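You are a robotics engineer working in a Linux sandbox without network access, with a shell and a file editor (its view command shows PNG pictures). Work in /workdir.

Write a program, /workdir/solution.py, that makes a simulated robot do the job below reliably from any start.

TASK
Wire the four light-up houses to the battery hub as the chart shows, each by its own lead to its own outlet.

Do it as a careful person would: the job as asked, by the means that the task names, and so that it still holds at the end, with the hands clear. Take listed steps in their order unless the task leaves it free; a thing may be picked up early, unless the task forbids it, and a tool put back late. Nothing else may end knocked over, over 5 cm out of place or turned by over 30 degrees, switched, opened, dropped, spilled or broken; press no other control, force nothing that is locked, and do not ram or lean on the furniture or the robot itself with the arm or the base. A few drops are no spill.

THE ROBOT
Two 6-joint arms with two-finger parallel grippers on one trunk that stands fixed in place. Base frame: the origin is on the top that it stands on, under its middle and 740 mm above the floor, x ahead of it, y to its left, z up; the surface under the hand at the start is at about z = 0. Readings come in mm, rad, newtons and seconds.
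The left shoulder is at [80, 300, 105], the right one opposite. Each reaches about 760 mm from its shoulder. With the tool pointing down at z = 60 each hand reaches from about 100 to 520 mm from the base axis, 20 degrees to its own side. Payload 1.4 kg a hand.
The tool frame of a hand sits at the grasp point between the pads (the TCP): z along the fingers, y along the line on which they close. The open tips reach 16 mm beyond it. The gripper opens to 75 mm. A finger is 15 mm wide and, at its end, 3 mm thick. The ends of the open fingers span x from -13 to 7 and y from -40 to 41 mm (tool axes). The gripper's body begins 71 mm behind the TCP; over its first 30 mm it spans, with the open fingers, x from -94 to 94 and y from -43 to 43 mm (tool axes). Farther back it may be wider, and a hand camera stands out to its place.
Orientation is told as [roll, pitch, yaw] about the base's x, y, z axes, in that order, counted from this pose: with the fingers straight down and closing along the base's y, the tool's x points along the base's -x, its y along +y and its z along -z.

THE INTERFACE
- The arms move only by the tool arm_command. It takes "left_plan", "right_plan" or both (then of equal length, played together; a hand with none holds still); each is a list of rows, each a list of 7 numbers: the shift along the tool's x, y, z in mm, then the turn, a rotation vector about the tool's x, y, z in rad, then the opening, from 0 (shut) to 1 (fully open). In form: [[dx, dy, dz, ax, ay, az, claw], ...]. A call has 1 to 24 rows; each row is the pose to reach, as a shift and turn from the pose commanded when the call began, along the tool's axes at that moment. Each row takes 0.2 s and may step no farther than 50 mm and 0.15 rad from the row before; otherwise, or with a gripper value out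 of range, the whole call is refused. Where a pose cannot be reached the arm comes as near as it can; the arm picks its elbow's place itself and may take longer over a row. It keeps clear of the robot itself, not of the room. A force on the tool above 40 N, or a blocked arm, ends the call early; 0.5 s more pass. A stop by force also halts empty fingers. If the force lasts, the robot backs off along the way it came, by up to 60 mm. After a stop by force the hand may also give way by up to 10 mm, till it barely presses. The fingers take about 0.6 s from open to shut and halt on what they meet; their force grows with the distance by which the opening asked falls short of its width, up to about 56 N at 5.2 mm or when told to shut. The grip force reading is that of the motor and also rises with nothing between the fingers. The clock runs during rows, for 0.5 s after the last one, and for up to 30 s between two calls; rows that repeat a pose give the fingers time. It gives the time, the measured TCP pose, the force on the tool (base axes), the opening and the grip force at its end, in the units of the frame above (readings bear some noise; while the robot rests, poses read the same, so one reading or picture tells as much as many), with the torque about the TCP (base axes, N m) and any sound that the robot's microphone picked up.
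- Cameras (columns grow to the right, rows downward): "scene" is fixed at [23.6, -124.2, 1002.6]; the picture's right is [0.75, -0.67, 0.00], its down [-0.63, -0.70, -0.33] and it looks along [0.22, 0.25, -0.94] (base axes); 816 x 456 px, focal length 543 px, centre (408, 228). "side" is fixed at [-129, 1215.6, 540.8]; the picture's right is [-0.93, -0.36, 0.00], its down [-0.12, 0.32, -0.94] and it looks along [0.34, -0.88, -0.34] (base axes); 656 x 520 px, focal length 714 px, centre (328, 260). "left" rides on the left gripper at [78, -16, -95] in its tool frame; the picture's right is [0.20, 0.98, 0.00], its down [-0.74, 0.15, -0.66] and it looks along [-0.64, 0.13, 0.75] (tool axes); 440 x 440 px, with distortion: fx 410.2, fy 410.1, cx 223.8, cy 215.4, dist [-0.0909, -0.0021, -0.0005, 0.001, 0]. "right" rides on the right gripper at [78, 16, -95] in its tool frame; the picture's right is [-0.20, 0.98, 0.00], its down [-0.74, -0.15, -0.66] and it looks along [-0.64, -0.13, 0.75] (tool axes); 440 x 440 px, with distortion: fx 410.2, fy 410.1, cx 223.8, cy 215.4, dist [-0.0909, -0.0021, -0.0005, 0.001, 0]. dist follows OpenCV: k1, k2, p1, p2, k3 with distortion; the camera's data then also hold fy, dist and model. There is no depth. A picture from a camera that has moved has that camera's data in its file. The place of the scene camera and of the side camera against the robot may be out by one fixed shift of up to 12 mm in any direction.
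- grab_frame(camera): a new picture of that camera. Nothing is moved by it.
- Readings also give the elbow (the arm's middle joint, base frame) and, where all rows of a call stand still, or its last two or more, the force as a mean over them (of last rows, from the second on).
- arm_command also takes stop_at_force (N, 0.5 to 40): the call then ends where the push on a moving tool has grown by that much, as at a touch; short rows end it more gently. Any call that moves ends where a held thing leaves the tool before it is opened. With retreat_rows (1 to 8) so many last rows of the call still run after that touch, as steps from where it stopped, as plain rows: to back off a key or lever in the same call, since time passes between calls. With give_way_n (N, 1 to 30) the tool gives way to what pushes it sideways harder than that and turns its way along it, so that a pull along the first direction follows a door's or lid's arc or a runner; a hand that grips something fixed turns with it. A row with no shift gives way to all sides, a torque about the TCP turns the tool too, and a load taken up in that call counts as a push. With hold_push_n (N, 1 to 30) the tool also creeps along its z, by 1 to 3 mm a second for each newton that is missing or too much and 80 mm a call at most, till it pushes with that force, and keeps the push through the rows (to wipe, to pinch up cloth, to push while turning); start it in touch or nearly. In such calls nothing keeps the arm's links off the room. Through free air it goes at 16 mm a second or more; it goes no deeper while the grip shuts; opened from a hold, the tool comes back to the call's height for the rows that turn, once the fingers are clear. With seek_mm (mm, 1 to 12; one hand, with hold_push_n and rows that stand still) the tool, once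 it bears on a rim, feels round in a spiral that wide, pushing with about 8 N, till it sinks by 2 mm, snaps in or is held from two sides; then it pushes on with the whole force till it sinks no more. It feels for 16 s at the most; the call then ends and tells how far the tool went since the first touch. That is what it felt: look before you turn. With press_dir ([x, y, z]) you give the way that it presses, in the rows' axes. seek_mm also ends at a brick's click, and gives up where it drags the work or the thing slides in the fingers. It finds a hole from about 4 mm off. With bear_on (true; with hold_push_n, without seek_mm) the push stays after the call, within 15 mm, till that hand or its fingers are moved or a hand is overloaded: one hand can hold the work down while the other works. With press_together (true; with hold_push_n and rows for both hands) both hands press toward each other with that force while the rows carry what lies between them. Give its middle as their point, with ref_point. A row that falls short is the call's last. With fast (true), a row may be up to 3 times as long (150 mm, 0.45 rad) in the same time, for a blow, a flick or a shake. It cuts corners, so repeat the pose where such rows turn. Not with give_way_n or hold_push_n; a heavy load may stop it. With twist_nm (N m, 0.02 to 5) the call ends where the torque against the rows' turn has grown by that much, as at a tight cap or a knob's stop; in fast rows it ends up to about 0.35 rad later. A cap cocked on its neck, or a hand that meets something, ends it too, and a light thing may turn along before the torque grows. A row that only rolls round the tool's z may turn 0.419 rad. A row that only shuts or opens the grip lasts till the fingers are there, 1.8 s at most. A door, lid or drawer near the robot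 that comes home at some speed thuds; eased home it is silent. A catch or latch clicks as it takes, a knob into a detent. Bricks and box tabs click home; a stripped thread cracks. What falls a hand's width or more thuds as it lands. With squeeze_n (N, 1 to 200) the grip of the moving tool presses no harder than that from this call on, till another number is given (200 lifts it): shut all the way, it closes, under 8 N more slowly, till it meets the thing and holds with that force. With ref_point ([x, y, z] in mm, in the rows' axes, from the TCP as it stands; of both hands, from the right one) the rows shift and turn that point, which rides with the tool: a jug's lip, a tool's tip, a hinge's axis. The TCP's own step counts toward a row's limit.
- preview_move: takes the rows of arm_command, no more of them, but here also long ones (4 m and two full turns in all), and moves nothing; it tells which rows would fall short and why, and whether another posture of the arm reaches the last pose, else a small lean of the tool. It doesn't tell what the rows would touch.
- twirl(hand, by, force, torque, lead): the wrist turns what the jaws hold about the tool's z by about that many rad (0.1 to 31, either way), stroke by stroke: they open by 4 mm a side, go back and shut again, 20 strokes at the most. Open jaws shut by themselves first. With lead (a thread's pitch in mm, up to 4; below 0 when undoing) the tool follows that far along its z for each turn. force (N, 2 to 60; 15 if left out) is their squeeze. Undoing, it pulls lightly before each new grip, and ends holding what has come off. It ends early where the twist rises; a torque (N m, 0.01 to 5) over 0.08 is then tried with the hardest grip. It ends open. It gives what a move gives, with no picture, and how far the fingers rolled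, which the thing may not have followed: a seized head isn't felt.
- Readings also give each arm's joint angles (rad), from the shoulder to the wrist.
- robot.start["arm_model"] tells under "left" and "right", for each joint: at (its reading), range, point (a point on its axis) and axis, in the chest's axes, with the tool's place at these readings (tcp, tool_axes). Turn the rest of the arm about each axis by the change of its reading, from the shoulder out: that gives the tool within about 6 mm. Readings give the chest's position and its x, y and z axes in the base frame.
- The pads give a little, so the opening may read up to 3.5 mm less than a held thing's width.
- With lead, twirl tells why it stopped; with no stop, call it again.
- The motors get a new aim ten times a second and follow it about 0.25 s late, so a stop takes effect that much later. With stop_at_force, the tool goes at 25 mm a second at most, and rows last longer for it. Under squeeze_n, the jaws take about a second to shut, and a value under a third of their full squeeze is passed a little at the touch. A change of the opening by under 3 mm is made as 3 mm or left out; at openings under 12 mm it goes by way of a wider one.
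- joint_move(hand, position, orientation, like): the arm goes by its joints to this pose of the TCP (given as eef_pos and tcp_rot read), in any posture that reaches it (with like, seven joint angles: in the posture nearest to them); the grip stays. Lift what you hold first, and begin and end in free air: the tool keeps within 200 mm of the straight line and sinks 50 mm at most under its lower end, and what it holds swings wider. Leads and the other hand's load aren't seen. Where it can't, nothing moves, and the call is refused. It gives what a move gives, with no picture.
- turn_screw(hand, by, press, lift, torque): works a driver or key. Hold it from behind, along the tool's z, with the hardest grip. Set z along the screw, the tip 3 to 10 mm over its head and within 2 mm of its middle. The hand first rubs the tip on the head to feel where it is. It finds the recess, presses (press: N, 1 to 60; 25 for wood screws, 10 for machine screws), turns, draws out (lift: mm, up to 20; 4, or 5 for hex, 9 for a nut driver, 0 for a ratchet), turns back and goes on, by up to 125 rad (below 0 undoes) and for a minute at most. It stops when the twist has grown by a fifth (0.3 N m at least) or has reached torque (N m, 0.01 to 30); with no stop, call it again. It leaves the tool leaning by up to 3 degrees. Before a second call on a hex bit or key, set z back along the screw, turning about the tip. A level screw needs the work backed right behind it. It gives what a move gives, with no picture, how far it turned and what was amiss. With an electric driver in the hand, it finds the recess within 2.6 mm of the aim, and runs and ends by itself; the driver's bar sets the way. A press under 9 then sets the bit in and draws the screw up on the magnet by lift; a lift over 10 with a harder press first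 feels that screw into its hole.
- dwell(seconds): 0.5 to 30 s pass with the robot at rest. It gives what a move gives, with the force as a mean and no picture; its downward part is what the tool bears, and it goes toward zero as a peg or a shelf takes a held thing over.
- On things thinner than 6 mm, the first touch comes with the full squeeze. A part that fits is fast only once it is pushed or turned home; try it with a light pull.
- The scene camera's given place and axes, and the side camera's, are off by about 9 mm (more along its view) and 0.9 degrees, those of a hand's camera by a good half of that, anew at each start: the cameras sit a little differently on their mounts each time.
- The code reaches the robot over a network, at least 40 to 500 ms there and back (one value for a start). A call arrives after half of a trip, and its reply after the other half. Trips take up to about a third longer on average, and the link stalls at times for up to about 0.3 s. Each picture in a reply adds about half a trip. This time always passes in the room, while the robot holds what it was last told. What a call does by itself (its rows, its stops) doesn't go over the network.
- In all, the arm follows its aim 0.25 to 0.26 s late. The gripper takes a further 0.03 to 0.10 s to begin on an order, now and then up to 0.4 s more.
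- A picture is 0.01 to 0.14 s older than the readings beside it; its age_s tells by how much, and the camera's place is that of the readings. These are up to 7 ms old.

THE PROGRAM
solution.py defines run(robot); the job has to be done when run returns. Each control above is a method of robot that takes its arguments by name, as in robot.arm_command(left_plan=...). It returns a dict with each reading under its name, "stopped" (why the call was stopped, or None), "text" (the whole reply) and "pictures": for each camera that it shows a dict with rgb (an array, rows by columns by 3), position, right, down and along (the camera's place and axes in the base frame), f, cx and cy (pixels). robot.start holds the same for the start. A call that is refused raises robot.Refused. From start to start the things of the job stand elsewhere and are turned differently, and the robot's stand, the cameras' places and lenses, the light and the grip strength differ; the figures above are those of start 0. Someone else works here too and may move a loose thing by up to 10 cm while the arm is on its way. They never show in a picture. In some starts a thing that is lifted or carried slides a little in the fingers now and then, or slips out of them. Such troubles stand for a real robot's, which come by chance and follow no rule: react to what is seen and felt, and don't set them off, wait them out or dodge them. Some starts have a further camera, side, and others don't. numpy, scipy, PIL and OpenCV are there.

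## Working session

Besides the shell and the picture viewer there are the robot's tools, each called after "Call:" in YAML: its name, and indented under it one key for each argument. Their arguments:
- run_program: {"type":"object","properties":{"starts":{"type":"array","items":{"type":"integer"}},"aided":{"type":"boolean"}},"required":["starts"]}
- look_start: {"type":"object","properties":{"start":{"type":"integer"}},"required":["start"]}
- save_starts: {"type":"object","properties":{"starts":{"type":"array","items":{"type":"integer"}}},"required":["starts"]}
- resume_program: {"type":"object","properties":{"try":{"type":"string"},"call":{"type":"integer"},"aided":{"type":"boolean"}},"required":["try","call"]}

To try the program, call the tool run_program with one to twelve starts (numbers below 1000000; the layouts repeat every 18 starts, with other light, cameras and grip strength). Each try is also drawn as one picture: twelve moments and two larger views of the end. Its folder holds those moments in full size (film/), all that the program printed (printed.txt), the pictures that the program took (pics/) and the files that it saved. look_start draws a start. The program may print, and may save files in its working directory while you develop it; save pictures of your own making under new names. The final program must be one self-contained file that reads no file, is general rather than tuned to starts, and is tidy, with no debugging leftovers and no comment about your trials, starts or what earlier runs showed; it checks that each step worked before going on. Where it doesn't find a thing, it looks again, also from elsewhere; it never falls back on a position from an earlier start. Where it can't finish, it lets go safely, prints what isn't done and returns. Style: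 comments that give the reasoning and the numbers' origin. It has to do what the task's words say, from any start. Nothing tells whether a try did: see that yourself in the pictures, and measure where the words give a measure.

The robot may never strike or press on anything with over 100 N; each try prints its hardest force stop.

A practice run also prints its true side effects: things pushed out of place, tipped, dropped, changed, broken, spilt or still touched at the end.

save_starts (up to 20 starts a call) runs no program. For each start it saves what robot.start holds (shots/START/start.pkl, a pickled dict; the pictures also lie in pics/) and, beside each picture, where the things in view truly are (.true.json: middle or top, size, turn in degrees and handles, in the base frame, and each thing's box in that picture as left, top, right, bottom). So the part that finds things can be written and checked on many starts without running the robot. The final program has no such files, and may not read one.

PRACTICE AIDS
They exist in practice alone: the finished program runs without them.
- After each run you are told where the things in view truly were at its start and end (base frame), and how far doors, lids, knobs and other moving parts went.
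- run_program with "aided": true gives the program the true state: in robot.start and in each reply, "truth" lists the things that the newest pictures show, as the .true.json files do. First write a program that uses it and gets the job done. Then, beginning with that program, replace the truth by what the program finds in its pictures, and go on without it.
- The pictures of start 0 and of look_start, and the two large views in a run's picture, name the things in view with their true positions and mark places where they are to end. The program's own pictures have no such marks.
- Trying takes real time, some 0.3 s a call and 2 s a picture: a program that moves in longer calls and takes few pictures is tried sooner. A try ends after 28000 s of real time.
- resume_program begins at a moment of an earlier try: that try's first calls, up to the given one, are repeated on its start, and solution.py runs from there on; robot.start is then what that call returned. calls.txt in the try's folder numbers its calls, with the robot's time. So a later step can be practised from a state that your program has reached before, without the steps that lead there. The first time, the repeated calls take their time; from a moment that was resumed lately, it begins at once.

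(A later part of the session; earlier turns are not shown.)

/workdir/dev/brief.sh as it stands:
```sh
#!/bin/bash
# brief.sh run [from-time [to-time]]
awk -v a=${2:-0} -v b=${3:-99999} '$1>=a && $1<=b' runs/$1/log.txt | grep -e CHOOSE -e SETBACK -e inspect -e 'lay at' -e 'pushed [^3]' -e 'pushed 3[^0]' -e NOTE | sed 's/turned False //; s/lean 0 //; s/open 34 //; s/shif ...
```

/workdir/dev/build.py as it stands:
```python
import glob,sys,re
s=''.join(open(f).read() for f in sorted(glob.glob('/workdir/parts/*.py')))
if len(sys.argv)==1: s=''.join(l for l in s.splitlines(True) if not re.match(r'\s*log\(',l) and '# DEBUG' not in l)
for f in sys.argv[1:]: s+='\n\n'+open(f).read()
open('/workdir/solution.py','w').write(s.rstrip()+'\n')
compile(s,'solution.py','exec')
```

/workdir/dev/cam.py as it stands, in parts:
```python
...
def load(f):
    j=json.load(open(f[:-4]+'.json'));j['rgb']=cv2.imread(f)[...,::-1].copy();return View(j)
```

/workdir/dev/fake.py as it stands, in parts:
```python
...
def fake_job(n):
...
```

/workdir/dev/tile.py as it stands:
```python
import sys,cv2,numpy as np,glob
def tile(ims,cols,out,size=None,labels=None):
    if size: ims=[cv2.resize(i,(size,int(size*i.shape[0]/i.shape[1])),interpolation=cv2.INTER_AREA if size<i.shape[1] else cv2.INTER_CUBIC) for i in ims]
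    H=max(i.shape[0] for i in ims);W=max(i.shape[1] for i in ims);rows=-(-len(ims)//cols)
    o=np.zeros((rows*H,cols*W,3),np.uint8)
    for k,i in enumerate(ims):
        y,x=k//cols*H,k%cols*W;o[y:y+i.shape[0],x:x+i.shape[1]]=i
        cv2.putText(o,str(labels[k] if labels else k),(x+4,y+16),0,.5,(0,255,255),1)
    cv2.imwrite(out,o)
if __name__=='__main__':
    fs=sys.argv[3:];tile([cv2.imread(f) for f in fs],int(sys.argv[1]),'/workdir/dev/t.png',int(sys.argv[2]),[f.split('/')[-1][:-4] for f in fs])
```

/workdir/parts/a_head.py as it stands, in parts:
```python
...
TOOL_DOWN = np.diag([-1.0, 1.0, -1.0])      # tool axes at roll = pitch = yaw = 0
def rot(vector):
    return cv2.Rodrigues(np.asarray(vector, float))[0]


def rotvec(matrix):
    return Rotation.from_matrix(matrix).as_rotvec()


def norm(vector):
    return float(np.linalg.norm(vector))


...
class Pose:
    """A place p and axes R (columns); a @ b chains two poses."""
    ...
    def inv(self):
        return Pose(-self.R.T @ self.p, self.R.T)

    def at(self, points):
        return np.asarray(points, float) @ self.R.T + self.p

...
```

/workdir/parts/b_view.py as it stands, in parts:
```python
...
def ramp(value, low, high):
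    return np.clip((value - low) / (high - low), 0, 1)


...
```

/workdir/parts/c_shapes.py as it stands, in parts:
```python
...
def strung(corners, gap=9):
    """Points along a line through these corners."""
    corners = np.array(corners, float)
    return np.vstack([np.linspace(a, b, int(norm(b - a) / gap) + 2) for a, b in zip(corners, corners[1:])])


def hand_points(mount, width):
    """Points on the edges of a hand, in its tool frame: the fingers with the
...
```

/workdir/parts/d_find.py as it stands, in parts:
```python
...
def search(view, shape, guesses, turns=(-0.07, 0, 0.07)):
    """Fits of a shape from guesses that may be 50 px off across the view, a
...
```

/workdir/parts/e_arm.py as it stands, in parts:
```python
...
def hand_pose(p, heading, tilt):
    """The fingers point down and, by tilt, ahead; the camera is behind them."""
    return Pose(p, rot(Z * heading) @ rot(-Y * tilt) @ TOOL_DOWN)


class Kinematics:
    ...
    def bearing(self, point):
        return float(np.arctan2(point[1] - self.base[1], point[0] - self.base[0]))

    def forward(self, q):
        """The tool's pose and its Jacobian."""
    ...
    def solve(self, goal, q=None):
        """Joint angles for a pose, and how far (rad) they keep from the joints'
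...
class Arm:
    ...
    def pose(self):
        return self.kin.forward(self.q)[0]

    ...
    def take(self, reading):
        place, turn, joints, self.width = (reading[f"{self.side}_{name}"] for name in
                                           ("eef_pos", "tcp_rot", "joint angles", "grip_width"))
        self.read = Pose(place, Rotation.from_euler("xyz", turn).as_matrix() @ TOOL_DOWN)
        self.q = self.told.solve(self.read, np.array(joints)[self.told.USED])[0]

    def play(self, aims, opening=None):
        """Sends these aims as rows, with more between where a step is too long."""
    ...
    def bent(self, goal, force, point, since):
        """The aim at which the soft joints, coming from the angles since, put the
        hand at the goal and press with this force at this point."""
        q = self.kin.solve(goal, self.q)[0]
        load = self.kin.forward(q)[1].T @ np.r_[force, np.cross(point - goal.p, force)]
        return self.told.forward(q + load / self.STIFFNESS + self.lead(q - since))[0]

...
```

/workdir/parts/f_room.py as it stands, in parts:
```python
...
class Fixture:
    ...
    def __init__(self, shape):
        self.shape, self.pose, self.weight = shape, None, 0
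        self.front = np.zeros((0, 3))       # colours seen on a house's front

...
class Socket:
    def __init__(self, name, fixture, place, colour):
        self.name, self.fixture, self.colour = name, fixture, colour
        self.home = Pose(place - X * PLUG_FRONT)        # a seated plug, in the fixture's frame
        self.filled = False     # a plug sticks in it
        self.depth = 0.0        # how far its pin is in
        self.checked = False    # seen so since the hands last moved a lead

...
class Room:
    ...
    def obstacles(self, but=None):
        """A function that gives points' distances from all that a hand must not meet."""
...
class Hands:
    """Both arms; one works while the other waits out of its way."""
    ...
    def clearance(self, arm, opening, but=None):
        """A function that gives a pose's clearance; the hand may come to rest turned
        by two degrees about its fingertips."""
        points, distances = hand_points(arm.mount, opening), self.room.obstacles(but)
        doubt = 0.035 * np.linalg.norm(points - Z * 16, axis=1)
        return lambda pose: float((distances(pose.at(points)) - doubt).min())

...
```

```bash
cd /workdir && awk '$1>=203 && $1<=232' runs/017_start20/log.txt | cut -c1-170; for r in 017_start18 017_start14 017_start10 017_start6; do echo $r; grep 'to \[290' runs/$r/log.txt | sed 's/.*miss//' | tr '\n' ' '; echo; done
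```

```text
  203 v45    travel left 3 legs to [311.  68.  71] miss [1.   0.6 -0.9]
  203 v46      hold [1.7  0.3 -0.3] [-1.7 -1.7 -0.7] w 14.3 known 0.88 best 0.94 88
  204 v47      sight [434.5  45.8  -0.3] [-0.1  0.4 -0.9] 0.99 287
  204 v47     tip [-44.8   2.   11.7] [-0.  -0.  -0.6]
  206 v48      sight [434.5  45.5   0.3] [-0.1  0.6 -0.8] 0.98 313
  206 v48     tip [-20.   -1.1  -0. ] [-0.2 -0.1 -0.3]
  208 v49      sight [434.5  46.    0.1] [0.   0.6 -0.8] 0.99 291
  208 v49     tip [-6.7 -0.8  0.3] [-0.  -0.  -0.3]
  209 v50      sight [434.8  46.2   0. ] [-0.   0.5 -0.7] 0.99 284
  209 v50     tip [-4.8  0.4 -1.3] [0.2 0.2 0. ]
  210 v51      sight [433.6  44.6   0.5] [-0.1  0.4 -1. ] 0.99 276
  210 v51     tip [-5.1  0.6 -2.7] [0.1 0.2 0. ]
  212 v52      sight [433.3  44.3   0.7] [-0.2  0.4 -1.1] 0.99 283
  212 v52     tip [-5.1 -0.3  0.7] [-0.1 -0.2 -0. ]
  216 v53      sight [436.4  44.8   0.5] [-0.3  0.2 -0.5] 0.99 267
  216 v53     tip [4.3 -0.   0.1] [0.3  0.5 -0.3]
  218 v53     pushed 30
  218 v54      sight [435.1  46.2   0.4] [-0.   0.3 -0.5] 0.99 271
  218 v54     tip [11.  -0.  -0.1] [0.  -0.3 -0.7]
  223 v55      sight [433.3  45.1   1.1] [-0.2  0.3 -1.1] 0.97 364
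  223 v55    inspect blue outlet 2 [0.1 0.  0.5] [1.5 -0.3 -1. ] support 0.73 91 inside 0.75
  223 v55  CHOOSE blue [399. 244.   6] -95 left tilt 0.5 turned False lean 0.15 open 26 shift 0.0 None 4.2
  231 v55    travel left 2 legs to [399. 267.  62] miss [4.1 -1.2 -2.3]
  231 v56     note blue [[363,212, 5], -22, 0.84, 100)]
  231 v56  SETBACK the blue plug is no longer where it was
  231 v56  CHOOSE blue [363. 212.   5] -22 left tilt 0.5 turned False lean 0 open 34 shift 0.0 None 3.5
017_start18
 [0.3 0.  0.7]  [2.1 0.2 5.1]  [1.2 -1.  -1.1]  [1.2  1.4 -1.4]  [0.4 -1.2 -1.8]  [0.5 -0.5 -0.4]  [0.2  0.7 -2.3]  [-3.8 -0.1 -3.6]  [0.7 1.9 0.3]  [-2.3 -2.5 -3.1]  [2.  1.3 1.7]  [1.  -0.1  1.7]  [-0.6 -1.3  2.2]  [6.2 0.3 1.5]  [-0.6 -4.5 -5.4]  [8.6 3.4 1.1]  [-8.3 -4.8  0.3] 
017_start14
 [-0.6  1.6  1.1]  [1.  -1.9  1.2]  [1.   23.1 -31.9]  [-0.5 -0.6  1.3]  [16.1  13.5 -20.4]  [0.4 -0.2 -0.8]  [-10.7   3.2  -5.4]  [-0.7 -0.  -0.4]  [4.2  6.3 -9.8]  [0.6  0.6 -0.2]  [3.6  3.8 -5. ]  [-0.6  1.2 -0.5]  [5.7  8.4 -8.9]  [-0.6 -0.6  0.3]  [0.4   4.4 -10.5]  [0.  0.7 0.4]  [7.    4.  -10.6]  [-0.7  0.3 -0.4]  [2.    2.9 -12.2]  [-0.9  0.5 -2.5]  [1.7  3.1 -5.5]  [-1.2  2.2 -1.9]  [-2.6 -4.3 -3.9]  [0.7 2.3 0.2]  [0.6 -5.1 -4. ]  [-1.6 -2.1  1.4]  [-1.8 -2.9 -4.8]  [-2.3 -1.3 -5.2]  [10.   11.8 -18.2]  [-3.3  1.9 -1.8]  [13.3   8.  -19.5]  [-3.7 -3.7  2.5] 
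017_start10
 [-0.5  2.2  1.7]  [0.2 -0.7 -4.5]  [-2.7  1.6  2.8]  [-0.7 -2.1 -0.4]  [-1.8  0.1 -2.4]  [-0.9  1.8 -0.6]  [0.  -0.5 -2.5]  [0.8 -3.1 -0.5]  [-1.1 -2.4 -3.1]  [-1.1 -5.3 -0.4]  [0.1 -0.3 -0.2]  [1.4 -3.3 -0.7]  [-0.3 -0.4  0. ]  [-4.7 -2.7  0.9]  [1.6 0.7 3.3]  [-0.7 -6.6  4.6]  [-1.9 -1.5  3.9]  [-3.4  2.1 -3.4]  [-1.2 -2.  -1.6] 
017_start6
 [-0.3  0.7  1.2]  [1.  -0.8 -3. ]  [2.1 0.1 1.3]  [-0.9  0.4 -0.2]  [0.3  1.6 -0.2]  [2.   0.3 -1.4]  [2.4 1.6 4.8]  [-1.1  0.7 -2.3]  [1.2  3.1 -0.8]  [-2.4  2.1 -0.9]  [-0.1  0.5 -0.4]  [-0.7 -3.  -4.3]  [0.  1.4 3. ]  [-0.5  2.2 -1.3]  [1.   1.  -0.2]  [-1.1 -3.1 -1.4]  [-0.3 -0.8 -1.5]  [0.5 -4.   1. ]  [1.2 0.2 1.1]  [-4.   -3.1 -10.6]  [1.2 0.4 1.3]  [-2.8  -1.7 -12.4]  [0.4  1.2 -0.5]  [-8.7  3.5 -3.1]  [1.1 3.1 1.3]  [-8.7  1.  -3.9]  [0.8  1.3 -0.8]  [-7.5  5.6  3.1]  [2.4 0.  1.7]  [-2.4  4.5 -4.9]  [1.3  2.2 -2. ]  [-3.   5.6 -6.8]  [0.3  1.2 -0.9]  [-3.3  4.  -3.6]  [0.2 -2.7  1.3]  [2.1  3.2 -3.5]  [0.8 1.  1.7]  [-1.8  1.8 -4.4]  [1.6 2.3 1.7]  [-0.2  5.6 -5. ]  [0.1 -0.6  1.1]  [0.3  6.1 -3. ]  [-0.   2.3  1.8]  [-4.1  6.  -3.9]  [0.9 0.5 1.5]  [1.9  4.9 -0.9]  [-0.7 -1.1 -0. ]  [-1.5 -10.4  -3.5] 
```

```bash
cd /workdir && cp -r parts old/parts_017 && python3 - <<'E'
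import pickle,numpy as np
Q=np.array([x[5] for s in (20,3,21,25) for x in pickle.load(open(f'runs/019_start{s}/lag.pkl','rb'))]);print(Q.mean(0),Q.min(0),Q.max(0))
E
python3 - <<'E'
import sys;sys.path.insert(0,'/workdir/dev');from ed import ed
ed('e',
('class Arm:','    def __init__(self, robot, side):'),
'''class Arm:
    """Moves one arm. Its joints are springs with dry friction: each stops short
    of its aim, so the aim is led by that slack. Rows count from the pose last
    commanded, which a stop changes untold; so that pose is learnt from where the
    joints come to rest."""
    # Measured by turning each joint to and fro, and by pressing on a plinth.
    SAG = np.array([0, -2, -2.4, -0.8, 0.6, 0.2]) / 1000
    SLACK = np.array([7.1, 15.7, 19, 15.2, 15.3, 14.4]) / 1000
    SCATTER = 0.0035
    STIFFNESS = np.array([80, 80, 80, 10, 10, 10]) * 1000.0     # N mm / rad

''',
'        self.lag = self.LAG.copy()\n','',
'''        self.aim = self.read            # the pose last commanded
''','''        self.aim = self.read            # the pose last commanded
        self.doubt = self.SLACK ** 2    # the variance of its joint angles
''',
'''                self.aim = self.read
                raise''','''                self.aim, self.doubt = self.read, (2 * self.SLACK) ** 2
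                raise''',
('    def lead(self, turn):','    def bent('),
'''    def slack(self, q):
        """The shoulder's friction grows with its load, as the arm leans out."""
        return self.SLACK + [0, 0.019 * (q[1] - Q1MEAN), 0, 0, 0, 0]

    def lead(self, q, turn):
        """How far ahead to aim each joint for this turn; a joint that is to stay
        is aimed at the middle of its slack, where it does not creep."""
        return self.SAG + np.sign(turn) * (abs(turn) > 0.0008) * self.slack(q) * (0.87 + 0.15 * ramp(abs(turn), 0, 0.02))

    def move(self, goal, speed=200, opening=None, learn=True):
        route = self.kin.route(self.pose, self.q, goal, speed)
        turns = [route[min(k + 2, len(route) - 1)] - route[max(k - 3, 0)] for k in range(1, len(route))]
        if norm(route[-1] - route[0]) < 0.15:
            turns = [route[-1] - route[0]] * len(turns)
        low, high = self.kin.range.T
        aims = [np.clip(q + self.lead(q, turn), low + 0.01, high - 0.01) for q, turn in zip(route[1:], turns)]
        self.play([self.told.forward(q)[0] for q in aims + aims[-1:]], opening)
        if learn:
            # A Kalman step for each joint; one that was to stay may rest anywhere in its slack.
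            noise = np.where(abs(turns[-1]) > 0.0008, self.SCATTER, 0.6 * self.slack(self.q)) ** 2
            self.doubt = self.doubt + (self.SCATTER / 3) ** 2
            gain = self.doubt / (self.doubt + noise)
            self.aim = self.told.forward(aims[-1] + gain * (self.q + self.lead(self.q, turns[-1]) - aims[-1]))[0]
            self.doubt = (1 - gain) * self.doubt

''',
'self.lead(q - since)','self.lead(q, q - since)')
ed('h',", (arm.lag * 1000).round()[:, 1:4].ravel())",")")
E
grep -n "held up" runs/017_start*/log.txt | cut -c1-200 | awk -F: '{c[$1]++; if(c[$1]<7) print}'
```

```text
[ 0.43809274 -0.08369931  1.98031047  0.93853636  1.62031766  0.14511274] [-0.33997685 -0.60978487  1.2373428   0.5572074   1.27508544 -0.87516663] [0.97869169 0.48193448 2.45652965 1.26104126 2.04721209 1.19141282]
runs/017_start14/log.txt:240:  416 v90  SETBACK the right arm was held up: row 3 (row 3: the arm would meet the other arm; short by 8.0 mm and 0.0 rad)
runs/017_start14/log.txt:270:  464 v98  SETBACK the right arm was held up: row 1 (row 1: the arm would meet the other arm; short by 33.0 mm and 0.035 rad)
runs/017_start14/log.txt:295:  505 v104 SETBACK the right arm was held up: row 3 (row 3: the arm would meet the other arm; short by 13.0 mm and 0.017 rad)
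runs/017_start14/log.txt:319:  546 v110 SETBACK the right arm was held up: row 4 (row 4: the arm would meet the other arm; short by 17.0 mm and 0.017 rad)
runs/017_start14/log.txt:344:  586 v116 SETBACK the right arm was held up: row 3 (row 3: the arm would meet the other arm; short by 6.0 mm and 0.0 rad)
runs/017_start14/log.txt:368:  627 v122 SETBACK the right arm was held up: row 3 (row 3: the arm would meet the other arm; short by 5.0 mm and 0.0 rad)
runs/017_start20/log.txt:431:  613 v171 SETBACK the left arm was held up: row 18 (row 18: the arm would meet the robot's body; short by 27.0 mm and 0.14 rad)
runs/017_start20/log.txt:466:  669 v183 SETBACK the right arm was held up: row 4 (row 4: the arm would meet the other arm; short by 5.0 mm and 0.0 rad)
runs/017_start20/log.txt:1083: 1466 v439 SETBACK the left arm was held up: row 6 (row 6: the arm would meet the robot's body; short by 7.0 mm and 0.0 rad)
runs/017_start20/log.txt:1084: 1467 v439 SETBACK the left arm was held up: row 1 (row 1: the arm would meet the robot's body; short by 9.0 mm and 0.035 rad)
runs/017_start20/log.txt:1085: 1468 v439 SETBACK the left arm was held up: row 1 (row 1: the arm would meet the robot's body; short by 10.0 mm and 0.035 rad)
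runs/017_start20/log.txt:1086: 1469 v439 SETBACK the left arm was held up: row 1 (row 1: the arm would meet the robot's body; short by 10.0 mm and 0.035 rad)
runs/017_start6/log.txt:357:  665 v130 SETBACK the left arm was held up: row 5 (row 5: the arm would meet the robot's body; short by 3.0 mm and 0.0 rad)
runs/017_start6/log.txt:417:  771 v151 SETBACK the left arm was held up: row 4 (row 4: the arm would meet the other arm; short by 6.0 mm and 0.0 rad)
runs/017_start6/log.txt:495:  938 v176 SETBACK the left arm was held up: row 11 (row 11: the arm would meet the robot's body; short by 10.0 mm and 0.087 rad)
runs/017_start6/log.txt:642: 1256 v228 SETBACK the left arm was held up: row 23 (row 23: the arm would meet the robot's body; short by 17.0 mm and 0.105 rad)
runs/017_start6/log.txt:712: 1404 v252 SETBACK the left arm was held up: row 14 (row 14: the arm would meet the robot's body; short by 4.0 mm and 0.052 rad)
runs/017_start6/log.txt:713: 1405 v252 SETBACK the left arm was held up: row 1 (row 1: the arm would meet the robot's body; short by 7.0 mm and 0.0 rad)
```

```bash
cd /workdir && sed -i 's/(q\[1\] - Q1MEAN)/(q[1] + 0.08)/' parts/e_arm.py && cat > dev/x_self.py <<'E'
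import pickle
def log(*a,when=True): pass
def run(robot):
    rng=np.random.default_rng(1);room=Room();hands=Hands(robot,room);D=[];shown=0
    def prev(arm,poses):
        st=[arm.aim.inv()@p for p in poses]
        return robot.preview_move(**{arm.side+'_plan':[[float(v) for v in (*s.p,*rotvec(s.R),1)] for s in st]})
    def parked(arm):
        s=np.sign(arm.kin.base[1]);return hand_pose(arm.kin.base+[150,200*s,200],.9*s,.35)
    for arm in hands.arms:
        arm.move(Pose(arm.pose.p+[-30,0,20],rot(-Y*.25)@arm.pose.R));arm.move(parked(arm));print(arm.side,arm.pose.p-parked(arm).p,arm.q)
    for arm in hands.arms:
        s=np.sign(arm.kin.base[1]);n=0
        arm.move(hand_pose(arm.kin.base+[270,-150*s,150],-.3*s,.3))
        while n<260:
            g=hand_pose([rng.uniform(70,330),s*rng.uniform(-260,620),rng.uniform(20,150)],0,0);h=arm.kin.bearing(g.p)+rng.uniform(-1.7,1.7)
            g=hand_pose(g.p,h,rng.choice([0,.15,.3,.5]))
            q,r=arm.kin.solve(g)
            if r<.05: continue
            try: route=arm.kin.route(arm.pose,arm.q,g,200)
            except Trouble: continue
            n+=1;idx=np.unique(np.linspace(1,len(route)-1,12).round().astype(int))
            r=prev(arm,[arm.told.forward(route[k])[0] for k in idx]);D.append((arm.side,route[idx],r['text']))
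            if 'every' not in r['text'] and shown<1 and s>0: shown+=1;print(r)
        arm.move(parked(arm))
    pickle.dump(D,open('self.pkl','wb'))
    arm=hands.arms[0];arm.move(hand_pose(arm.kin.base+[270,-150,150],-.3,.3))
    bad=[d for d in D if d[0]=='left' and 'body' in d[2] and arm.told.forward(d[1][-1])[0].p[2]>110 and arm.told.forward(d[1][-1])[0].p[1]<50]
    for d in bad[:4]:
        home=hand_pose(arm.kin.base+[270,-150,150],-.3,.3)
        try: arm.move(arm.told.forward(d[1][-1])[0]);print('no stop')
        except Trouble as t: print(t)
        print(arm.pose.p.round(),'preview back:',prev(arm,[home])['text'][:200])
        try: arm.move(home);print('moved back')
        except Trouble as t:
            print(t)
            try:
                r=robot.joint_move(hand='left',position=[float(v) for v in home.p],orientation=[float(v) for v in Rotation.from_matrix(home.R@TOOL_DOWN.T).as_euler('xyz')])
                arm.take(r);arm.aim=arm.read;print('joint_move',r['stopped'],arm.pose.p-home.p)
            except robot.Refused as e: print('refused',e)
E
python3 dev/build.py dev/x_self.py && echo ok
```

```text
ok
```

Call:
run_program:
  starts: [3]

```text
start 3: the program ran to its end; ended at 179 s after 529 calls; force stops 0; side effects: none; picture: runs/020_start3/film.png
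truly, at the start (base frame, mm): yellow lead middle [180.0, -104.0, 2.0]; yellow plug middle [237.0, 32.0, 8.0], turned -125.0 degrees; yellow plug middle [267.0, -5.0, 8.0], turned -103.0 degrees; white lead middle [312.0, 206.0, 3.0]; white plug middle [315.0, 62.0, 8.0], turned -82.0 degrees; white plug middle [356.0, 84.0, 8.0], turned -73.0 degrees; red lead middle [361.0, -146.0, 2.0]; red plug middle [322.0, -3.0, 8.0], turned -77.0 degrees; red plug middle [367.0, -14.0, 8.0], turned -93.0 degrees; blue lead middle [283.0, 344.0, 2.0]; blue plug middle [244.0, 201.0, 8.0], turned -100.0 degrees; blue plug middle [290.0, 212.0, 8.0], turned -116.0 degrees; tall turned pedestal middle [405.0, -355.0, 36.0], turned 0.0 degrees; lamp post middle [490.0, -348.0, 41.0], turned 0.0 degrees; short turned pedestal middle [330.0, -365.0, 26.0], turned 0.0 degrees; gold deer middle [410.0, -442.0, 28.0], turned -95.0 degrees
truly, at the end (base frame, mm): yellow lead middle [180.0, -104.0, 2.0]; yellow plug middle [237.0, 32.0, 8.0], turned -125.0 degrees; yellow plug middle [267.0, -5.0, 8.0], turned -103.0 degrees; white lead middle [312.0, 206.0, 3.0]; white plug middle [315.0, 62.0, 8.0], turned -82.0 degrees; white plug middle [356.0, 84.0, 8.0], turned -73.0 degrees; red lead middle [361.0, -146.0, 2.0]; red plug middle [322.0, -3.0, 8.0], turned -77.0 degrees; red plug middle [367.0, -14.0, 8.0], turned -93.0 degrees; blue lead middle [283.0, 344.0, 2.0]; blue plug middle [244.0, 201.0, 8.0], turned -100.0 degrees; blue plug middle [290.0, 212.0, 8.0], turned -116.0 degrees; checked village house middle [250.0, -532.0, 53.0], turned -91.0 degrees; gingham village house middle [322.0, -532.0, 53.0], turned -94.0 degrees; snow roof middle [252.0, -395.0, 24.0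], turned -87.0 degrees; short turned pedestal middle [330.0, -442.0, 26.0], turned 0.0 degrees
left [-1.80005891 -0.20013792 -0.79937486] [-0.93314845 -0.19828762  1.70202163  1.29094832  1.56182926 -0.0302586 ]
right [ 0.80021778 -0.50003655 -0.99982376] [-0.92939966 -0.19443886  1.7005649   1.2848585   1.55697324 -0.03225548]
{'stopped': None, 'text': "left hand would fall short: row 9, 10, 11, 12 (row 9: the arm would meet the robot's body; short by 28.0 mm and 0.087 rad; no clear posture reaches the last pose from here; it does with the tool turned by [-0.175, -0.192, -0.035] rad about the base axes)", 'left hand would fall short': "row 9, 10, 11, 12 (row 9: the arm would meet the robot's body; short by 28.0 mm and 0.087 rad; no clear posture reaches the last pose from here; it does with the tool turned by [-0.175, -0.192, -0.035] rad about the base axes)", 'pictures': {}}
```

```bash
cd /workdir && cat dev/fake.py dev/lib.py | head -70; cat > dev/t_self.py <<'E'
import sys;sys.path.insert(0,'dev')
from fake import *
import re
job=fake_job(3);arms={a.side:a for a in job.hands.arms}
D=pickle.load(open('runs/020_start3/self.pkl','rb'))
for side,qs,t in D:
    if 'every' in t: continue
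    k=int(re.search(r'\(row (\d+)',t).group(1))-1;a=arms[side];p=a.told.forward(qs[k])[0]
    print(side[0],k,len(qs),p.p.round(),'head',round(np.arctan2(-p.R[0,1],p.R[1,1]),2),'tilt',round(np.arccos(-p.R[2,2]),2),'q',qs[k].round(2),re.search(r'row \d+: ([^;]*);([^;)]*)',t).group(0)[-62:])
E
python3 dev/t_self.py
```

```text
exec(open('/workdir/dev/lib.py').read())
exec(open('/workdir/dev/layouts.py').read().split('\n',1)[1].split("if __name__")[0])
class FakeRobot:
    def __init__(s,n): s.start=pickle.load(open(f'/workdir/shots/{n}/start.pkl','rb'))
HUBY={0:100,2:50,11:50,14:290}
def fake_job(n):
    job=Job(FakeRobot(n));room=job.room;hy=HUBY.get(n,0)
    room.hub=Fixture(hub_shape);room.hub.pose=Pose([425,hy,0])
    for c,dy,num in (('red',200,4),('white',300,3),('yellow',400,1),('blue',-210,2)):
        h=Fixture(house_shape);h.pose=Pose([425,hy+dy,0]);room.houses.append(h)
        room.sockets+=[Socket(f'outlet {num}',room.hub,outlet(num),c),Socket('its house',h,Z*SOCKET_Z,c)]
    room.span=(hy-325,hy+515)
    T=layout(n)
    for t in T:
        if t['name'].endswith('plug'):
            c=t['name'].split()[0];L=[l for l in T if l['name']==c+' lead']
            if not L: continue
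            K=np.array(L[0]['corners']);p=np.array(t['centre']);k=K[np.linalg.norm(K-p,axis=1).argmin()];d=p-k
            if norm(d)>30: d=p-np.array(L[0]['centre'])
            if all(norm(q.pose.p-p)>5 for q in room.plugs): room.plugs.append(Plug(c,level([p[0],p[1],7.5],np.arctan2(d[1],d[0]))))
    for l in T:
        if l['name'].endswith('lead'):
            K=np.array(l['corners']);pts=strung(np.vstack([K,K[:1]]),3)
            room.cords[l['name'].split()[0]][np.linalg.norm(room.cells[:,None,:2]-pts[:,:2],axis=2).min(axis=1)<4]=1
    return job
import glob,json,pickle,sys,os,time
for f in sorted(glob.glob('/workdir/parts/*.py')): exec(compile(open(f).read(),f,'exec'))
sys.path.insert(0,'/workdir/dev')
from tile import tile
np.set_printoptions(suppress=True,precision=2,linewidth=170)
def loadpic(f):
    j=json.load(open(f[:-4]+'.json'));j['rgb']=cv2.imread(f)[...,::-1].copy();return j
def tool_of(r,side): return Pose(r[side+'_eef_pos'],Rotation.from_euler('xyz',r[side+'_tcp_rot']).as_matrix()@TOOL_DOWN)
def draw(view,items,z=2,crop=None,mask=True):
    im=np.clip(view.rgb,0,255).astype(np.uint8)[...,::-1].copy()
    if mask: im[(view.free<.5)&(cv2.dilate(view.free,np.ones((3,3)))>.5)]=(255,128,0)
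    pts=[]
    for shape,pose in items:
        f=find_edges(view,shape(view,pose),pose,2)
        if f is None: continue
        P,n,t,tr,g=f;uv=view.project(pose.at(P));pts+=list(zip(uv,(tr>.5)&(abs(((uv-t)*n).sum(1))<1)))
    lo=np.zeros(2,int)
    if crop and pts:
        U=np.array([p[0] for p in pts]);lo=np.maximum(U.min(0)-crop,0).astype(int);hi=(U.max(0)+crop).astype(int);im=im[lo[1]:hi[1],lo[0]:hi[0]]
    im=cv2.resize(im,None,fx=z,fy=z,interpolation=cv2.INTER_CUBIC)
    for q,o in pts: cv2.circle(im,tuple(((q-lo+.5)*z).astype(int).tolist()),1,(0,255,0) if o else (255,0,255),-1)
    return im
def joint_cal(items,make,params,free,iters=4,reach=2.5):
    """items: [view,pose,extra]; refine poses and the shape's parameters together"""
    for it in range(iters):
        H=np.zeros((len(free),len(free)));b=np.zeros(len(free));sup=[]
        for item in items:
            v,pose,ex=item;sh=make(ex,**params);fit=fit_shape(v,sh,pose,spread_of([50,50,50,.1,.1,.1]),(reach,2));item[1]=pose=fit.pose;sup.append(fit.support)
            P,n,t,tr,g=find_edges(v,sh(v,pose),pose,reach);W=pose.at(P);uv=v.project(W);m=((uv-t)*n).sum(1)
            G=np.stack([((v.project(W+.1*e)-uv)*n).sum(1)/.1 for e in (X,Y,Z)],1);G=np.c_[G,np.cross(W-pose.p,G)]
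            D=[]
            for k in free:
                g2=make(ex,**dict(params,**{k:params[k]+.1}))(v,pose);d=np.zeros(len(P))
                for gi,(P2,n2,_) in enumerate(g2):
                    s=g==gi
                    if not s.any() or not len(P2): continue
                    u2=v.project(pose.at(P2));j=(np.linalg.norm(uv[s][:,None]-u2,axis=2)+20*(1-n[s]@n2.T)).argmin(1)
                    d[s]=np.clip(((u2[j]-uv[s])*(n[s]+n2[j])/2).sum(1)/.1,-8,8)
                D.append(d)
            D=np.array(D).T;w=tr/(1+(m/.6)**2);A=G.T@(G*w[:,None])+np.diag([1e-4]*3+[50]*3);B=G.T@(D*w[:,None]);Ai=np.linalg.inv(A)
            H+=D.T@(D*w[:,None])-B.T@Ai@B;b+=D.T@(w*m)-B.T@Ai@(G.T@(w*m))
        st=-np.linalg.solve(H+np.eye(len(free))*.5,b)
        for k,s in zip(free,st): params[k]=round(float(params[k]+np.clip(s,-1,1)),2)
        print(params,'support',np.round(np.mean(sup),3),np.round(np.min(sup),2))
    return params
l 8 12 [123. 358. 101.] head 0.63 tilt 0.17 q [-0.7  -0.75  2.37  1.35  1.57 -0.08] rm would meet the robot's body; short by 28.0 mm and 0.087 rad
l 6 9 [170. 140.  51.] head -1.27 tilt 0.47 q [ 0.89 -0.56  2.54  0.72  1.39 -0.34] rm would meet the robot's body; short by 19.0 mm and 0.105 rad
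l 9 12 [104. 200.  86.] head -2.6 tilt 0.14 q [ 1.34 -0.67  2.4   1.35  1.44 -1.27] rm would meet the robot's body; short by 16.0 mm and 0.157 rad
l 9 12 [113. 168.  57.] head -2.38 tilt 0.27 q [ 1.17 -0.53  2.46  1.12  1.31 -1.2 ] rm would meet the robot's body; short by 10.0 mm and 0.087 rad
l 6 10 [198. 273.  86.] head -0.35 tilt 0.29 q [ 0.19 -0.64  2.4   1.09  1.52 -0.15]  arm would meet the robot's body; short by 28.0 mm and 0.0 rad
l 7 11 [121. 136.  82.] head -1.33 tilt 0.46 q [ 1.17 -0.67  2.46  0.9   1.49 -0.14] rm would meet the robot's body; short by 33.0 mm and 0.157 rad
l 7 9 [126. 211.  81.] head 0.56 tilt 0.01 q [ 0.57 -0.61  2.42  1.32  1.57  1.13] rm would meet the robot's body; short by 14.0 mm and 0.052 rad
l 10 12 [  78. -153.   68.] head -2.89 tilt 0.49 q [ 1.44  0.71  1.09  1.28  1.08 -1.44] arm would meet the robot's body; short by 7.0 mm and 0.035 rad
l 7 11 [207. 310.  59.] head -0.09 tilt 0.05 q [-0.02 -0.34  2.36  1.07  1.59 -0.11] rm would meet the robot's body; short by 17.0 mm and 0.017 rad
l 11 12 [ 78. 451. 122.] head 2.86 tilt 0.3 q [-1.4  -0.48  2.18  1.41  1.87  1.45]  its end (1 is at the shoulder); short by 6.0 mm and 3.037 rad
l 6 8 [220. 281.  56.] head -0.43 tilt 0.15 q [ 0.15 -0.39  2.39  0.99  1.53 -0.27] rm would meet the robot's body; short by 11.0 mm and 0.017 rad
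l 10 12 [169. 287.  85.] head -1.67 tilt 0.15 q [ 0.29 -0.66  2.4   1.37  1.43 -1.38] arm would meet the robot's body; short by 11.0 mm and 0.07 rad
l 7 12 [160. 325.  88.] head 0.12 tilt 0.07 q [-0.17 -0.56  2.36  1.28  1.6  -0.06] rm would meet the robot's body; short by 23.0 mm and 0.052 rad
l 9 12 [170. 331.  96.] head 1.63 tilt 0.45 q [ 0.01 -0.6   2.35  1.46  2.02  1.65] arm would meet the robot's body; short by 4.0 mm and 0.035 rad
l 9 12 [164. 287.  73.] head -0.93 tilt 0.46 q [-0.19 -0.82  2.51  1.27  1.15 -1.08] rm would meet the robot's body; short by 10.0 mm and 0.035 rad
l 10 12 [  82. -167.   89.] head -0.32 tilt 0.3 q [1.54 0.8  0.83 1.4  1.85 1.2 ] the arm would meet the other arm; short by 14.0 mm and 0.0 rad
l 7 10 [146. 256.  95.] head -0.61 tilt 0.03 q [ 0.52 -0.55  2.34  1.33  1.58 -0.09] rm would meet the robot's body; short by 20.0 mm and 0.035 rad
l 9 12 [161. 362.  31.] head -0.88 tilt 0.02 q [-0.21 -0.54  2.59  1.08  1.57 -1.09] rm would meet the robot's body; short by 37.0 mm and 0.087 rad
l 9 12 [165. 374.  74.] head 0.05 tilt 0.02 q [-0.47 -0.42  2.36  1.19  1.58 -0.41] rm would meet the robot's body; short by 23.0 mm and 0.035 rad
l 10 12 [135. 299.  90.] head 0.24 tilt 0.5 q [ 0.28 -1.15  2.51  1.34  1.81  0.46] arm would meet the robot's body; short by 7.0 mm and 0.017 rad
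l 6 12 [192. 349.  99.] head 0.1 tilt 0.34 q [-0.46 -0.66  2.36  1.14  1.4  -0.32] arm would meet the robot's body; short by 35.0 mm and 0.07 rad
l 9 12 [145. 345.  53.] head 0.81 tilt 0.02 q [-0.58 -0.54  2.5   1.16  1.58  0.23] arm would meet the robot's body; short by 5.0 mm and 0.017 rad
l 10 12 [133. 532.  57.] head 2.89 tilt 0.5 q [-1.11 -0.02  2.11  1.16  2.05  1.81] its end (1 is at the shoulder); short by 13.0 mm and 2.601 rad
l 7 8 [177. 197.  69.] head -0.78 tilt 0.15 q [ 0.73 -0.42  2.36  1.05  1.56 -0.05] arm would meet the robot's body; short by 9.0 mm and 0.017 rad
l 7 12 [148. 344.  63.] head 1.29 tilt 0.08 q [-0.65 -0.64  2.49  1.22  1.61  0.64] rm would meet the robot's body; short by 36.0 mm and 0.192 rad
l 10 12 [ 77. -22.  70.] head -3.11 tilt 0.15 q [ 1.58  0.21  1.79  1.13  1.42 -1.53] arm would meet the robot's body; short by 16.0 mm and 0.14 rad
r 8 12 [ 137. -407.   62.] head -1.12 tilt 0.17 q [-0.96 -0.54  2.45  1.06  1.6   0.16] rm would meet the robot's body; short by 21.0 mm and 0.087 rad
r 6 9 [ 174. -273.  102.] head 0.7 tilt 0.29 q [ 0.21 -0.72  2.36  1.24  1.44 -0.47] rm would meet the robot's body; short by 18.0 mm and 0.035 rad
r 8 11 [ 92. -76.  63.] head 2.0 tilt 0.02 q [ 1.52 -0.02  2.09  1.05  1.58 -0.48] arm would meet the robot's body; short by 4.0 mm and 0.035 rad
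r 6 12 [ 194. -381.   95.] head -0.19 tilt 0.37 q [-0.65 -0.61  2.36  1.08  1.36 -0.41] rm would meet the robot's body; short by 45.0 mm and 0.087 rad
r 6 10 [ 192. -199.   95.] head 0.77 tilt 0.45 q [ 0.61 -0.7   2.42  0.97  1.49 -0.14] rm would meet the robot's body; short by 16.0 mm and 0.052 rad
r 6 9 [ 237. -321.   86.] head -0.21 tilt 0.48 q [-0.1  -0.67  2.45  0.89  1.62  0.1 ] arm would meet the robot's body; short by 6.0 mm and 0.017 rad
r 7 9 [ 160. -229.   71.] head 1.2 tilt 0.01 q [ 0.77 -0.43  2.38  1.19  1.57 -0.43] arm would meet the robot's body; short by 6.0 mm and 0.035 rad
r 10 12 [ 128. -181.   43.] head 2.46 tilt 0.0 q [ 1.35 -0.45  2.5   1.09  1.57 -1.11] rm would meet the robot's body; short by 11.0 mm and 0.105 rad
r 8 11 [  97. -222.   48.] head 0.61 tilt 0.02 q [ 0.96 -0.6   2.54  1.17  1.57  0.35] rm would meet the robot's body; short by 13.0 mm and 0.017 rad
r 9 11 [ 166. -319.   99.] head -1.59 tilt 0.01 q [-0.53 -0.61  2.35  1.4   1.57  1.06] rm would meet the robot's body; short by 11.0 mm and 0.087 rad
r 8 12 [ 165. -318.   53.] head -0.4 tilt 0.3 q [-0.16 -0.82  2.59  1.08  1.64  0.23] arm would meet the robot's body; short by 27.0 mm and 0.07 rad
r 6 11 [ 152. -157.   66.] head 1.29 tilt 0.29 q [ 0.99 -0.5   2.42  0.94  1.48 -0.29] arm would meet the robot's body; short by 13.0 mm and 0.07 rad
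r 6 11 [ 183. -206.   78.] head 0.98 tilt 0.42 q [ 0.54 -0.68  2.47  0.99  1.36 -0.4 ] rm would meet the robot's body; short by 26.0 mm and 0.105 rad
r 9 12 [87. 30. 66.] head 0.46 tilt 0.02 q [1.39 0.32 1.68 1.12 1.57 0.92] e arm would meet the robot's body; short by 7.0 mm and 0.0 rad
r 8 12 [ 166. -290.   68.] head -1.09 tilt 0.42 q [ 0.35 -0.67  2.48  1.33  1.99  1.43] arm would meet the robot's body; short by 23.0 mm and 0.14 rad
r 6 12 [ 175. -286.   88.] head 0.15 tilt 0.1 q [ 0.19 -0.52  2.35  1.24  1.62  0.03] rm would meet the robot's body; short by 11.0 mm and 0.017 rad
r 10 12 [ 115. -386.  112.] head -0.11 tilt 0.15 q [-0.87 -0.66  2.3   1.39  1.47 -0.76] e arm would meet the robot's body; short by 6.0 mm and 0.0 rad
r 9 11 [116.  16.  75.] head 0.41 tilt 0.3 q [1.41 0.14 1.85 0.98 1.82 0.99]  arm would meet the robot's body; short by 11.0 mm and 0.0 rad
r 6 10 [ 152. -178.   51.] head 1.47 tilt 0.17 q [ 0.99 -0.45  2.45  0.98  1.51 -0.47] rm would meet the robot's body; short by 10.0 mm and 0.052 rad
r 11 12 [ 141. -239.  121.] head 1.88 tilt 0.15 q [ 0.81 -0.66  2.26  1.47  1.44 -1.07] arm would meet the robot's body; short by 7.0 mm and 0.052 rad
r 6 12 [ 207. -355.   97.] head -0.39 tilt 0.4 q [-0.4  -0.68  2.39  1.03  1.54  0.01] rm would meet the robot's body; short by 14.0 mm and 0.035 rad
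r 7 10 [ 141. -180.   48.] head 1.41 tilt 0.03 q [ 1.08 -0.33  2.4   1.04  1.58 -0.33] rm would meet the robot's body; short by 19.0 mm and 0.105 rad
r 9 12 [ 147. -234.   48.] head 1.51 tilt 0.48 q [ 0.32 -0.81  2.61  1.17  1.12 -1.15] rm would meet the robot's body; short by 21.0 mm and 0.105 rad
r 7 8 [ 184. -258.   75.] head 0.38 tilt 0.0 q [ 0.34 -0.37  2.32  1.19  1.57 -0.04] e arm would meet the robot's body; short by 5.0 mm and 0.0 rad
r 9 12 [ 144. -360.   95.] head -1.78 tilt 0.15 q [-0.77 -0.68  2.37  1.36  1.7   1.01] rm would meet the robot's body; short by 38.0 mm and 0.279 rad
r 9 12 [ 126. -179.   59.] head 2.09 tilt 0.45 q [ 0.83 -0.6   2.5   1.14  1.13 -1.24] arm would meet the robot's body; short by 5.0 mm and 0.035 rad
r 6 11 [ 225. -269.   66.] head 0.04 tilt 0.44 q [ 0.2  -0.68  2.52  0.87  1.63  0.15] rm would meet the robot's body; short by 13.0 mm and 0.017 rad
r 7 12 [ 162. -308.   69.] head -1.22 tilt 0.09 q [-0.31 -0.66  2.47  1.26  1.63  0.9 ] rm would meet the robot's body; short by 29.0 mm and 0.175 rad
```

```bash
cd /workdir && cat > dev/t_self.py <<'E'
import sys;sys.path.insert(0,'dev')
from fake import *
import re
job=fake_job(3);arms={a.side:a for a in job.hands.arms}
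D=pickle.load(open('runs/020_start3/self.pkl','rb'))
print(arms['left'].told.points,arms['left'].told.tool.p)
def joints(k,q):
    link,P=Pose(),[]
    for point,axis,angle in zip(k.points,k.axes,q-k.home):
        P.append(link.at(point));t=rot(axis*angle);link=link@Pose(point-t@point,t)
    return np.array(P)
def seg(P,a,b):
    t=np.clip((P-a)@(b-a)/norm(b-a)**2,0,1);return np.linalg.norm(P-a-t[:,None]*(b-a),axis=1).min()
F=[]
for side,qs,t in D:
    k=len(qs) if 'every' in t else int(re.search(r'\(row (\d+)',t).group(1))-1
    if k<len(qs) and 'body' not in t: qs=qs[:k]
    a=arms[side];H=hand_points(a.mount,75)
    for i,q in enumerate(qs[:k+1]):
        p=a.told.forward(q)[0];J=joints(a.told,q);W=p.at(H);fore=strung([J[2],J[3],J[4]],15)
        dist=job.room.obstacles()
        F.append((i==k,seg(W,a.told.base,a.told.base+Z*150),seg(W,J[1],J[2]),seg(W,Z*0,Z*900),seg(fore,Z*0,Z*900),q[2],abs(q[0]),norm((p.p-a.told.base)[:2]),seg(a.mount.p[None]@p.R.T+p.p,a.told.base,a.told.base+Z*150),p.p[0]))
F=np.array(F);bad=F[:,0]>0
pole=bad&(F[:,6]>1.37)
print('own bad\n',F[bad&~pole][:,1:].round(1)[np.argsort(F[bad&~pole][:,5])][::3]);print('pole bad\n',F[pole][:,1:].round(1))
for c,n in ((1,'base'),(2,'upper'),(8,'cam'),(7,'r')):
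    th=F[bad&~pole,c].max();print(n,th.round(),'good below',(F[~bad,c]<th).sum(),'of',(~bad).sum())
print('q2',F[bad&~pole,5].min(),(F[~bad,5]>F[bad&~pole,5].min()).sum())
for c,n in ((3,'hand-pole'),(4,'fore-pole')):
    th=F[pole,c].max();print(n,th.round(),'good below',(F[~bad,c]<th).sum(),F[~bad,c].min())
E
python3 dev/t_self.py
```

```text
[[ 59.9 300.   64.1]
 [ 79.9 299.8 105. ]
 [191.  298.8 344.5]
 [443.2 296.4 348.7]
 [481.8 296.1 274.2]
 [441.9 295.8 239.4]] [396.5 293.2 108.9]
own bad
 [[ 44.   41.7 153.7 251.9   2.3   0.8 101.8 110.8 141.1]
 [ 29.2  21.3 228.1 290.4   2.3   0.5  96.9  40.5 146.4]
 [ 48.1  43.4 260.7 300.9   2.3   0.  114.7 155.4 170.2]
 [ 36.   35.1 199.  263.9   2.4   0.7 155.6  66.  176.7]
 [ 28.4  36.5 332.2 224.7   2.4   0.7 156.2  58.1 193.6]
 [ 26.9  14.2 265.2 206.3   2.4   0.7  85.3  32.1 122.6]
 [ 41.   34.5 290.5 305.7   2.4   0.2 161.4  71.3 220.1]
 [ 42.9  37.5 110.9 179.9   2.4   1.3 109.5 120.7 104.3]
 [ 45.5  39.  141.3 284.9   2.4   0.6 111.3 145.8 126.2]
 [ 33.9  34.7 308.  205.2   2.5   1.  132.3  55.9 137.4]
 [ 34.1  26.6  95.8 188.    2.5   1.2 174.9  63.  120.8]
 [ 39.4  25.  196.7 302.2   2.5   0.4 106.4 136.2 165.9]
 [ 36.6  36.  266.5 239.5   2.5   0.6  96.6  49.  145.2]
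 [ 47.7  38.  250.6 282.8   2.5   0.2 104.5  72.  163.5]
 [ 44.1  46.6 172.1 226.6   2.5   1.   86.7  58.8  97.2]
 [ 48.4  33.8 192.5 303.7   2.6   0.3 109.9  78.4 147.4]]
pole bad
 [[384.1 211.9 102.6  98.2   1.1   1.4 453.5 428.3  78.3]
 [256.9 203.7   7.3  59.    1.8   1.6 322.5 321.3  77.3]
 [123.9 105.    8.7  74.7   2.1   1.5 226.  152.9  92. ]
 [274.6 191.7   7.3 114.4   1.7   1.4 330.8 313.1  86.8]
 [257.4 192.9   0.2 106.4   1.9   1.4 321.2 295.  116.1]]
base 76.0 good below 232 of 5459
upper 57.0 good below 97 of 5459
cam 155.0 good below 962 of 5459
r 194.0 good below 657 of 5459
q2 2.2633930954632007 383
hand-pole 103.0 good below 429 0.7098252906947984
fore-pole 114.0 good below 129 35.19608316117874
```

```bash
cd /workdir && cat > dev/t_self.py <<'E'
import sys;sys.path.insert(0,'dev')
from fake import *
import re
job=fake_job(3);arms={a.side:a for a in job.hands.arms};room=job.room
print(arms['left'].told.range.T)
D=pickle.load(open('runs/020_start3/self.pkl','rb'))
R=[]
for side,qs,t in D:
    k=len(qs) if 'every' in t else int(re.search(r'\(row (\d+)',t).group(1))-1
    if k<len(qs) and 'body' not in t: qs=qs[:k]
    R+=[(i==k,arms[side],arms[side].told.forward(q)[0],q) for i,q in enumerate(qs[:k+1])]
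room.plugs=[];room.span=(-np.inf,np.inf)
bad=np.array([r[0] for r in R])
for h,top in ((50,150),(55,170),(60,170),(60,190),(65,190)):
    Room.STAND=[(Pose([60,y,0]),(-h,-h,0),(h,h,top)) for y in (-300,300)]+[(Pose(),(-60,-50,0),(45,50,900))]
    cl={a:job.hands.clearance(a,34) for a in arms.values()}
    c=np.array([cl[r[1]](r[2]) if r[2].p[0]<300 else 99 for r in R]);q0=np.array([r[3][0] for r in R])
    print(h,top,np.sort(c[bad&(q0<1.35)])[-8:].round(),'good lost',((c<0)&~bad).sum(),((c<8)&~bad).sum())
E
python3 dev/t_self.py; dev/brief.sh 017_start6 | head -40
```

```text
[[-2.58 -1.54  0.03 -1.54  0.03 -2.06]
 [ 3.02  2.06  3.05  1.54  3.11  2.06]]
50 150 [ 8. 10. 13. 14. 15. 16. 17. 24.] good lost 188 280
55 170 [ 2.  2.  3.  3.  7.  8.  9. 24.] good lost 256 399
60 170 [-3. -3. -2. -1.  3.  4.  7. 19.] good lost 293 430
60 190 [-8. -3. -3. -2. -1.  3.  7. 19.] good lost 362 517
65 190 [-13.  -8.  -8.  -7.  -5.  -2.   7.  14.] good lost 416 574
 91 v15 NOTE orders [('wyrb', 9.3), ('yrbw', 9.4), ('yrwb', 9.5), ('ywrb', 10.0)]
 91 v15 CHOOSE blue [296. 203. 8] -68 left None 3.9
 109 v20 lay at [200. 200. 7.5] -103
 124 v21 CHOOSE blue [260. 171. 8] -69 left None 4.2
 144 v27 lay at [180. 140. 7.5] -103
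 159 v28 CHOOSE yellow [380. 6. 8] 88 right None 3.6
 174 v29 NOTE cords [10. 11] landing -5
 190 v35 lay at [260. -40. 7.5] 86
 204 v36 CHOOSE yellow [344. 25. 7] 80 right None 3.6
 228 v45 lay at [240. -80. 7.5] 86
 242 v46 CHOOSE white [350. 133. 9] -117 left its house 1.0
 313 v65 inspect white its house [0.2 0.3 0.1] [0.4 0.1 -0.3] support 1.0 98 inside 1.0
 313 v65 CHOOSE white [395. 133. 7] -118 left outlet 3 2.4
 372 v80 inspect white outlet 3 [0.3 0.1 0.2] [-0.1 0.2 -0.5] support 1.0 97 inside 1.0
 532 v110 NOTE orders [('yrb', 0.0), ('ryb', 0.0), ('rby', 1.9), ('ybr', 6.6)]
 665 v130 SETBACK the left arm was held up: row 5 (row 5: the arm would meet the robot's body; short by 3.0 mm and 0.0 rad)
 707 v138 CHOOSE yellow [259. -91. 8] 91 right lean 0.3 open 26 outlet 1 6.6
 744 v148 SETBACK the yellow plug is not held well: the fingers are 5.2 mm apart
 771 v151 SETBACK the left arm was held up: row 4 (row 4: the arm would meet the other arm; short by 6.0 mm and 0.0 rad)
 938 v176 SETBACK the left arm was held up: row 11 (row 11: the arm would meet the robot's body; short by 10.0 mm and 0.087 rad)
 1256 v228 SETBACK the left arm was held up: row 23 (row 23: the arm would meet the robot's body; short by 17.0 mm and 0.105 rad)
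 1404 v252 SETBACK the left arm was held up: row 14 (row 14: the arm would meet the robot's body; short by 4.0 mm and 0.052 rad)
 1405 v252 SETBACK the left arm was held up: row 1 (row 1: the arm would meet the robot's body; short by 7.0 mm and 0.0 rad)
 1406 v252 SETBACK the left arm was held up: row 1 (row 1: the arm would meet the robot's body; short by 8.0 mm and 0.0 rad)
 1408 v252 SETBACK the left arm was held up: row 1 (row 1: the arm would meet the robot's body; short by 7.0 mm and 0.0 rad)
 1411 v252 SETBACK the left arm was held up: row 1 (row 1: the arm would meet the robot's body; short by 6.0 mm and 0.0 rad)
 1412 v252 SETBACK the left arm was held up: row 1 (row 1: the arm would meet the robot's body; short by 7.0 mm and 0.0 rad)
```

```bash
cd /workdir && cat dev/sheet.py; sed -n '/def load_views/,$p' dev/lib.py; awk '$1>=228 && $1<=420' runs/017_start6/log.txt | grep -e hunt -e note | cut -c1-120 | head -20; python3 dev/sheet.py 017_start6 4 400 36 44 45 82 83 138 139 149
```

```text
exec(open('/workdir/dev/lib.py').read())
run=sys.argv[1];cols=int(sys.argv[2]);size=int(sys.argv[3]);pick=[]
for a in sys.argv[4:]:
    pick+=list(range(int(a.split('-')[0]),int(a.split('-')[1])+1)) if '-' in a else [int(a)]
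sheet(run,cols,pick or None,size)
def load_views(run,pick=None):
    out=[];R=raw_views(run)
    for tag,rgb,cp,cR,tp,tR,f,c,dist,w in (R if pick is None else [R[i] for i in pick if i<len(R)]):
        v=View(dict(rgb=rgb,f=f[0],fy=f[1],cx=c[0]+.5,cy=c[1]+.5,dist=dist),Pose(cp,cR));v.tool=Pose(tp,tR);v.width=w;v.tag=tag
        w0=v;v=v.hiding([v.tool.at(q) for q in finger_parts(w)+[FINGER_RAILS]],2);v.whole=w0;out.append(v)
    return out
def sheet(run,cols=4,pick=None,size=None):
    V=load_views(run,pick)
    tile([v.rgb.clip(0,255).astype(np.uint8)[...,::-1].copy() for v in V],cols,'/workdir/dev/t.png',size,[v.tag for v in V])
  242 v46     note red [[335,-56, 8], 99, 0.96, 82)]
  242 v46     note yellow [[249,-68,23], 95, 0.75, 74), [245,-97,32], -100, 0.64, 99)]
  258 v47     note red [[333,-60, 7], 98, 0.81, 34)]
  258 v47     note white [[395,133, 7], -118, 0.78, 98), [349,139, 7], -118, 0.77, 78)]
  323 v66     note red [[387,-82, 7], 97, 0.72, 33)]
  323 v66     note white [[394,134, 8], -111, 0.79, 75)]
  376 v81   hunt red [360.  -80.    7.5] True
  376 v81     note red [[386,-80, 8], 98, 0.97, 65), [330,-60, 9], 100, 0.95, 77)]
  379 v82   hunt yellow [240.  -100.     7.5] True
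  379 v82     note red [[332,-59, 8], 99, 0.97, 74), [387,-78, 7], 99, 0.91, 62)]
  379 v82     note yellow [[253,-76,12], 90, 0.63, 84)]
  382 v83   hunt yellow [220.  -20.    7.5] True
  382 v83     note red [[333,-58, 7], 100, 0.99, 51)]
  386 v84   hunt yellow [280.  100.    7.5] True
  389 v85   hunt yellow [180.   80.    7.5] True
  389 v85     note red [[387,-76, 7], 96, 0.89, 32), [333,-58, 6], 98, 0.88, 31)]
  389 v85     note blue [[184,141, 8], -108, 0.68, 63)]
  397 v86   hunt yellow [220.  -260.     7.5] True
  402 v87   hunt yellow [220.  200.    7.5] True
  402 v87     note blue [[190,192, 8], -97, 0.85, 73)]
```

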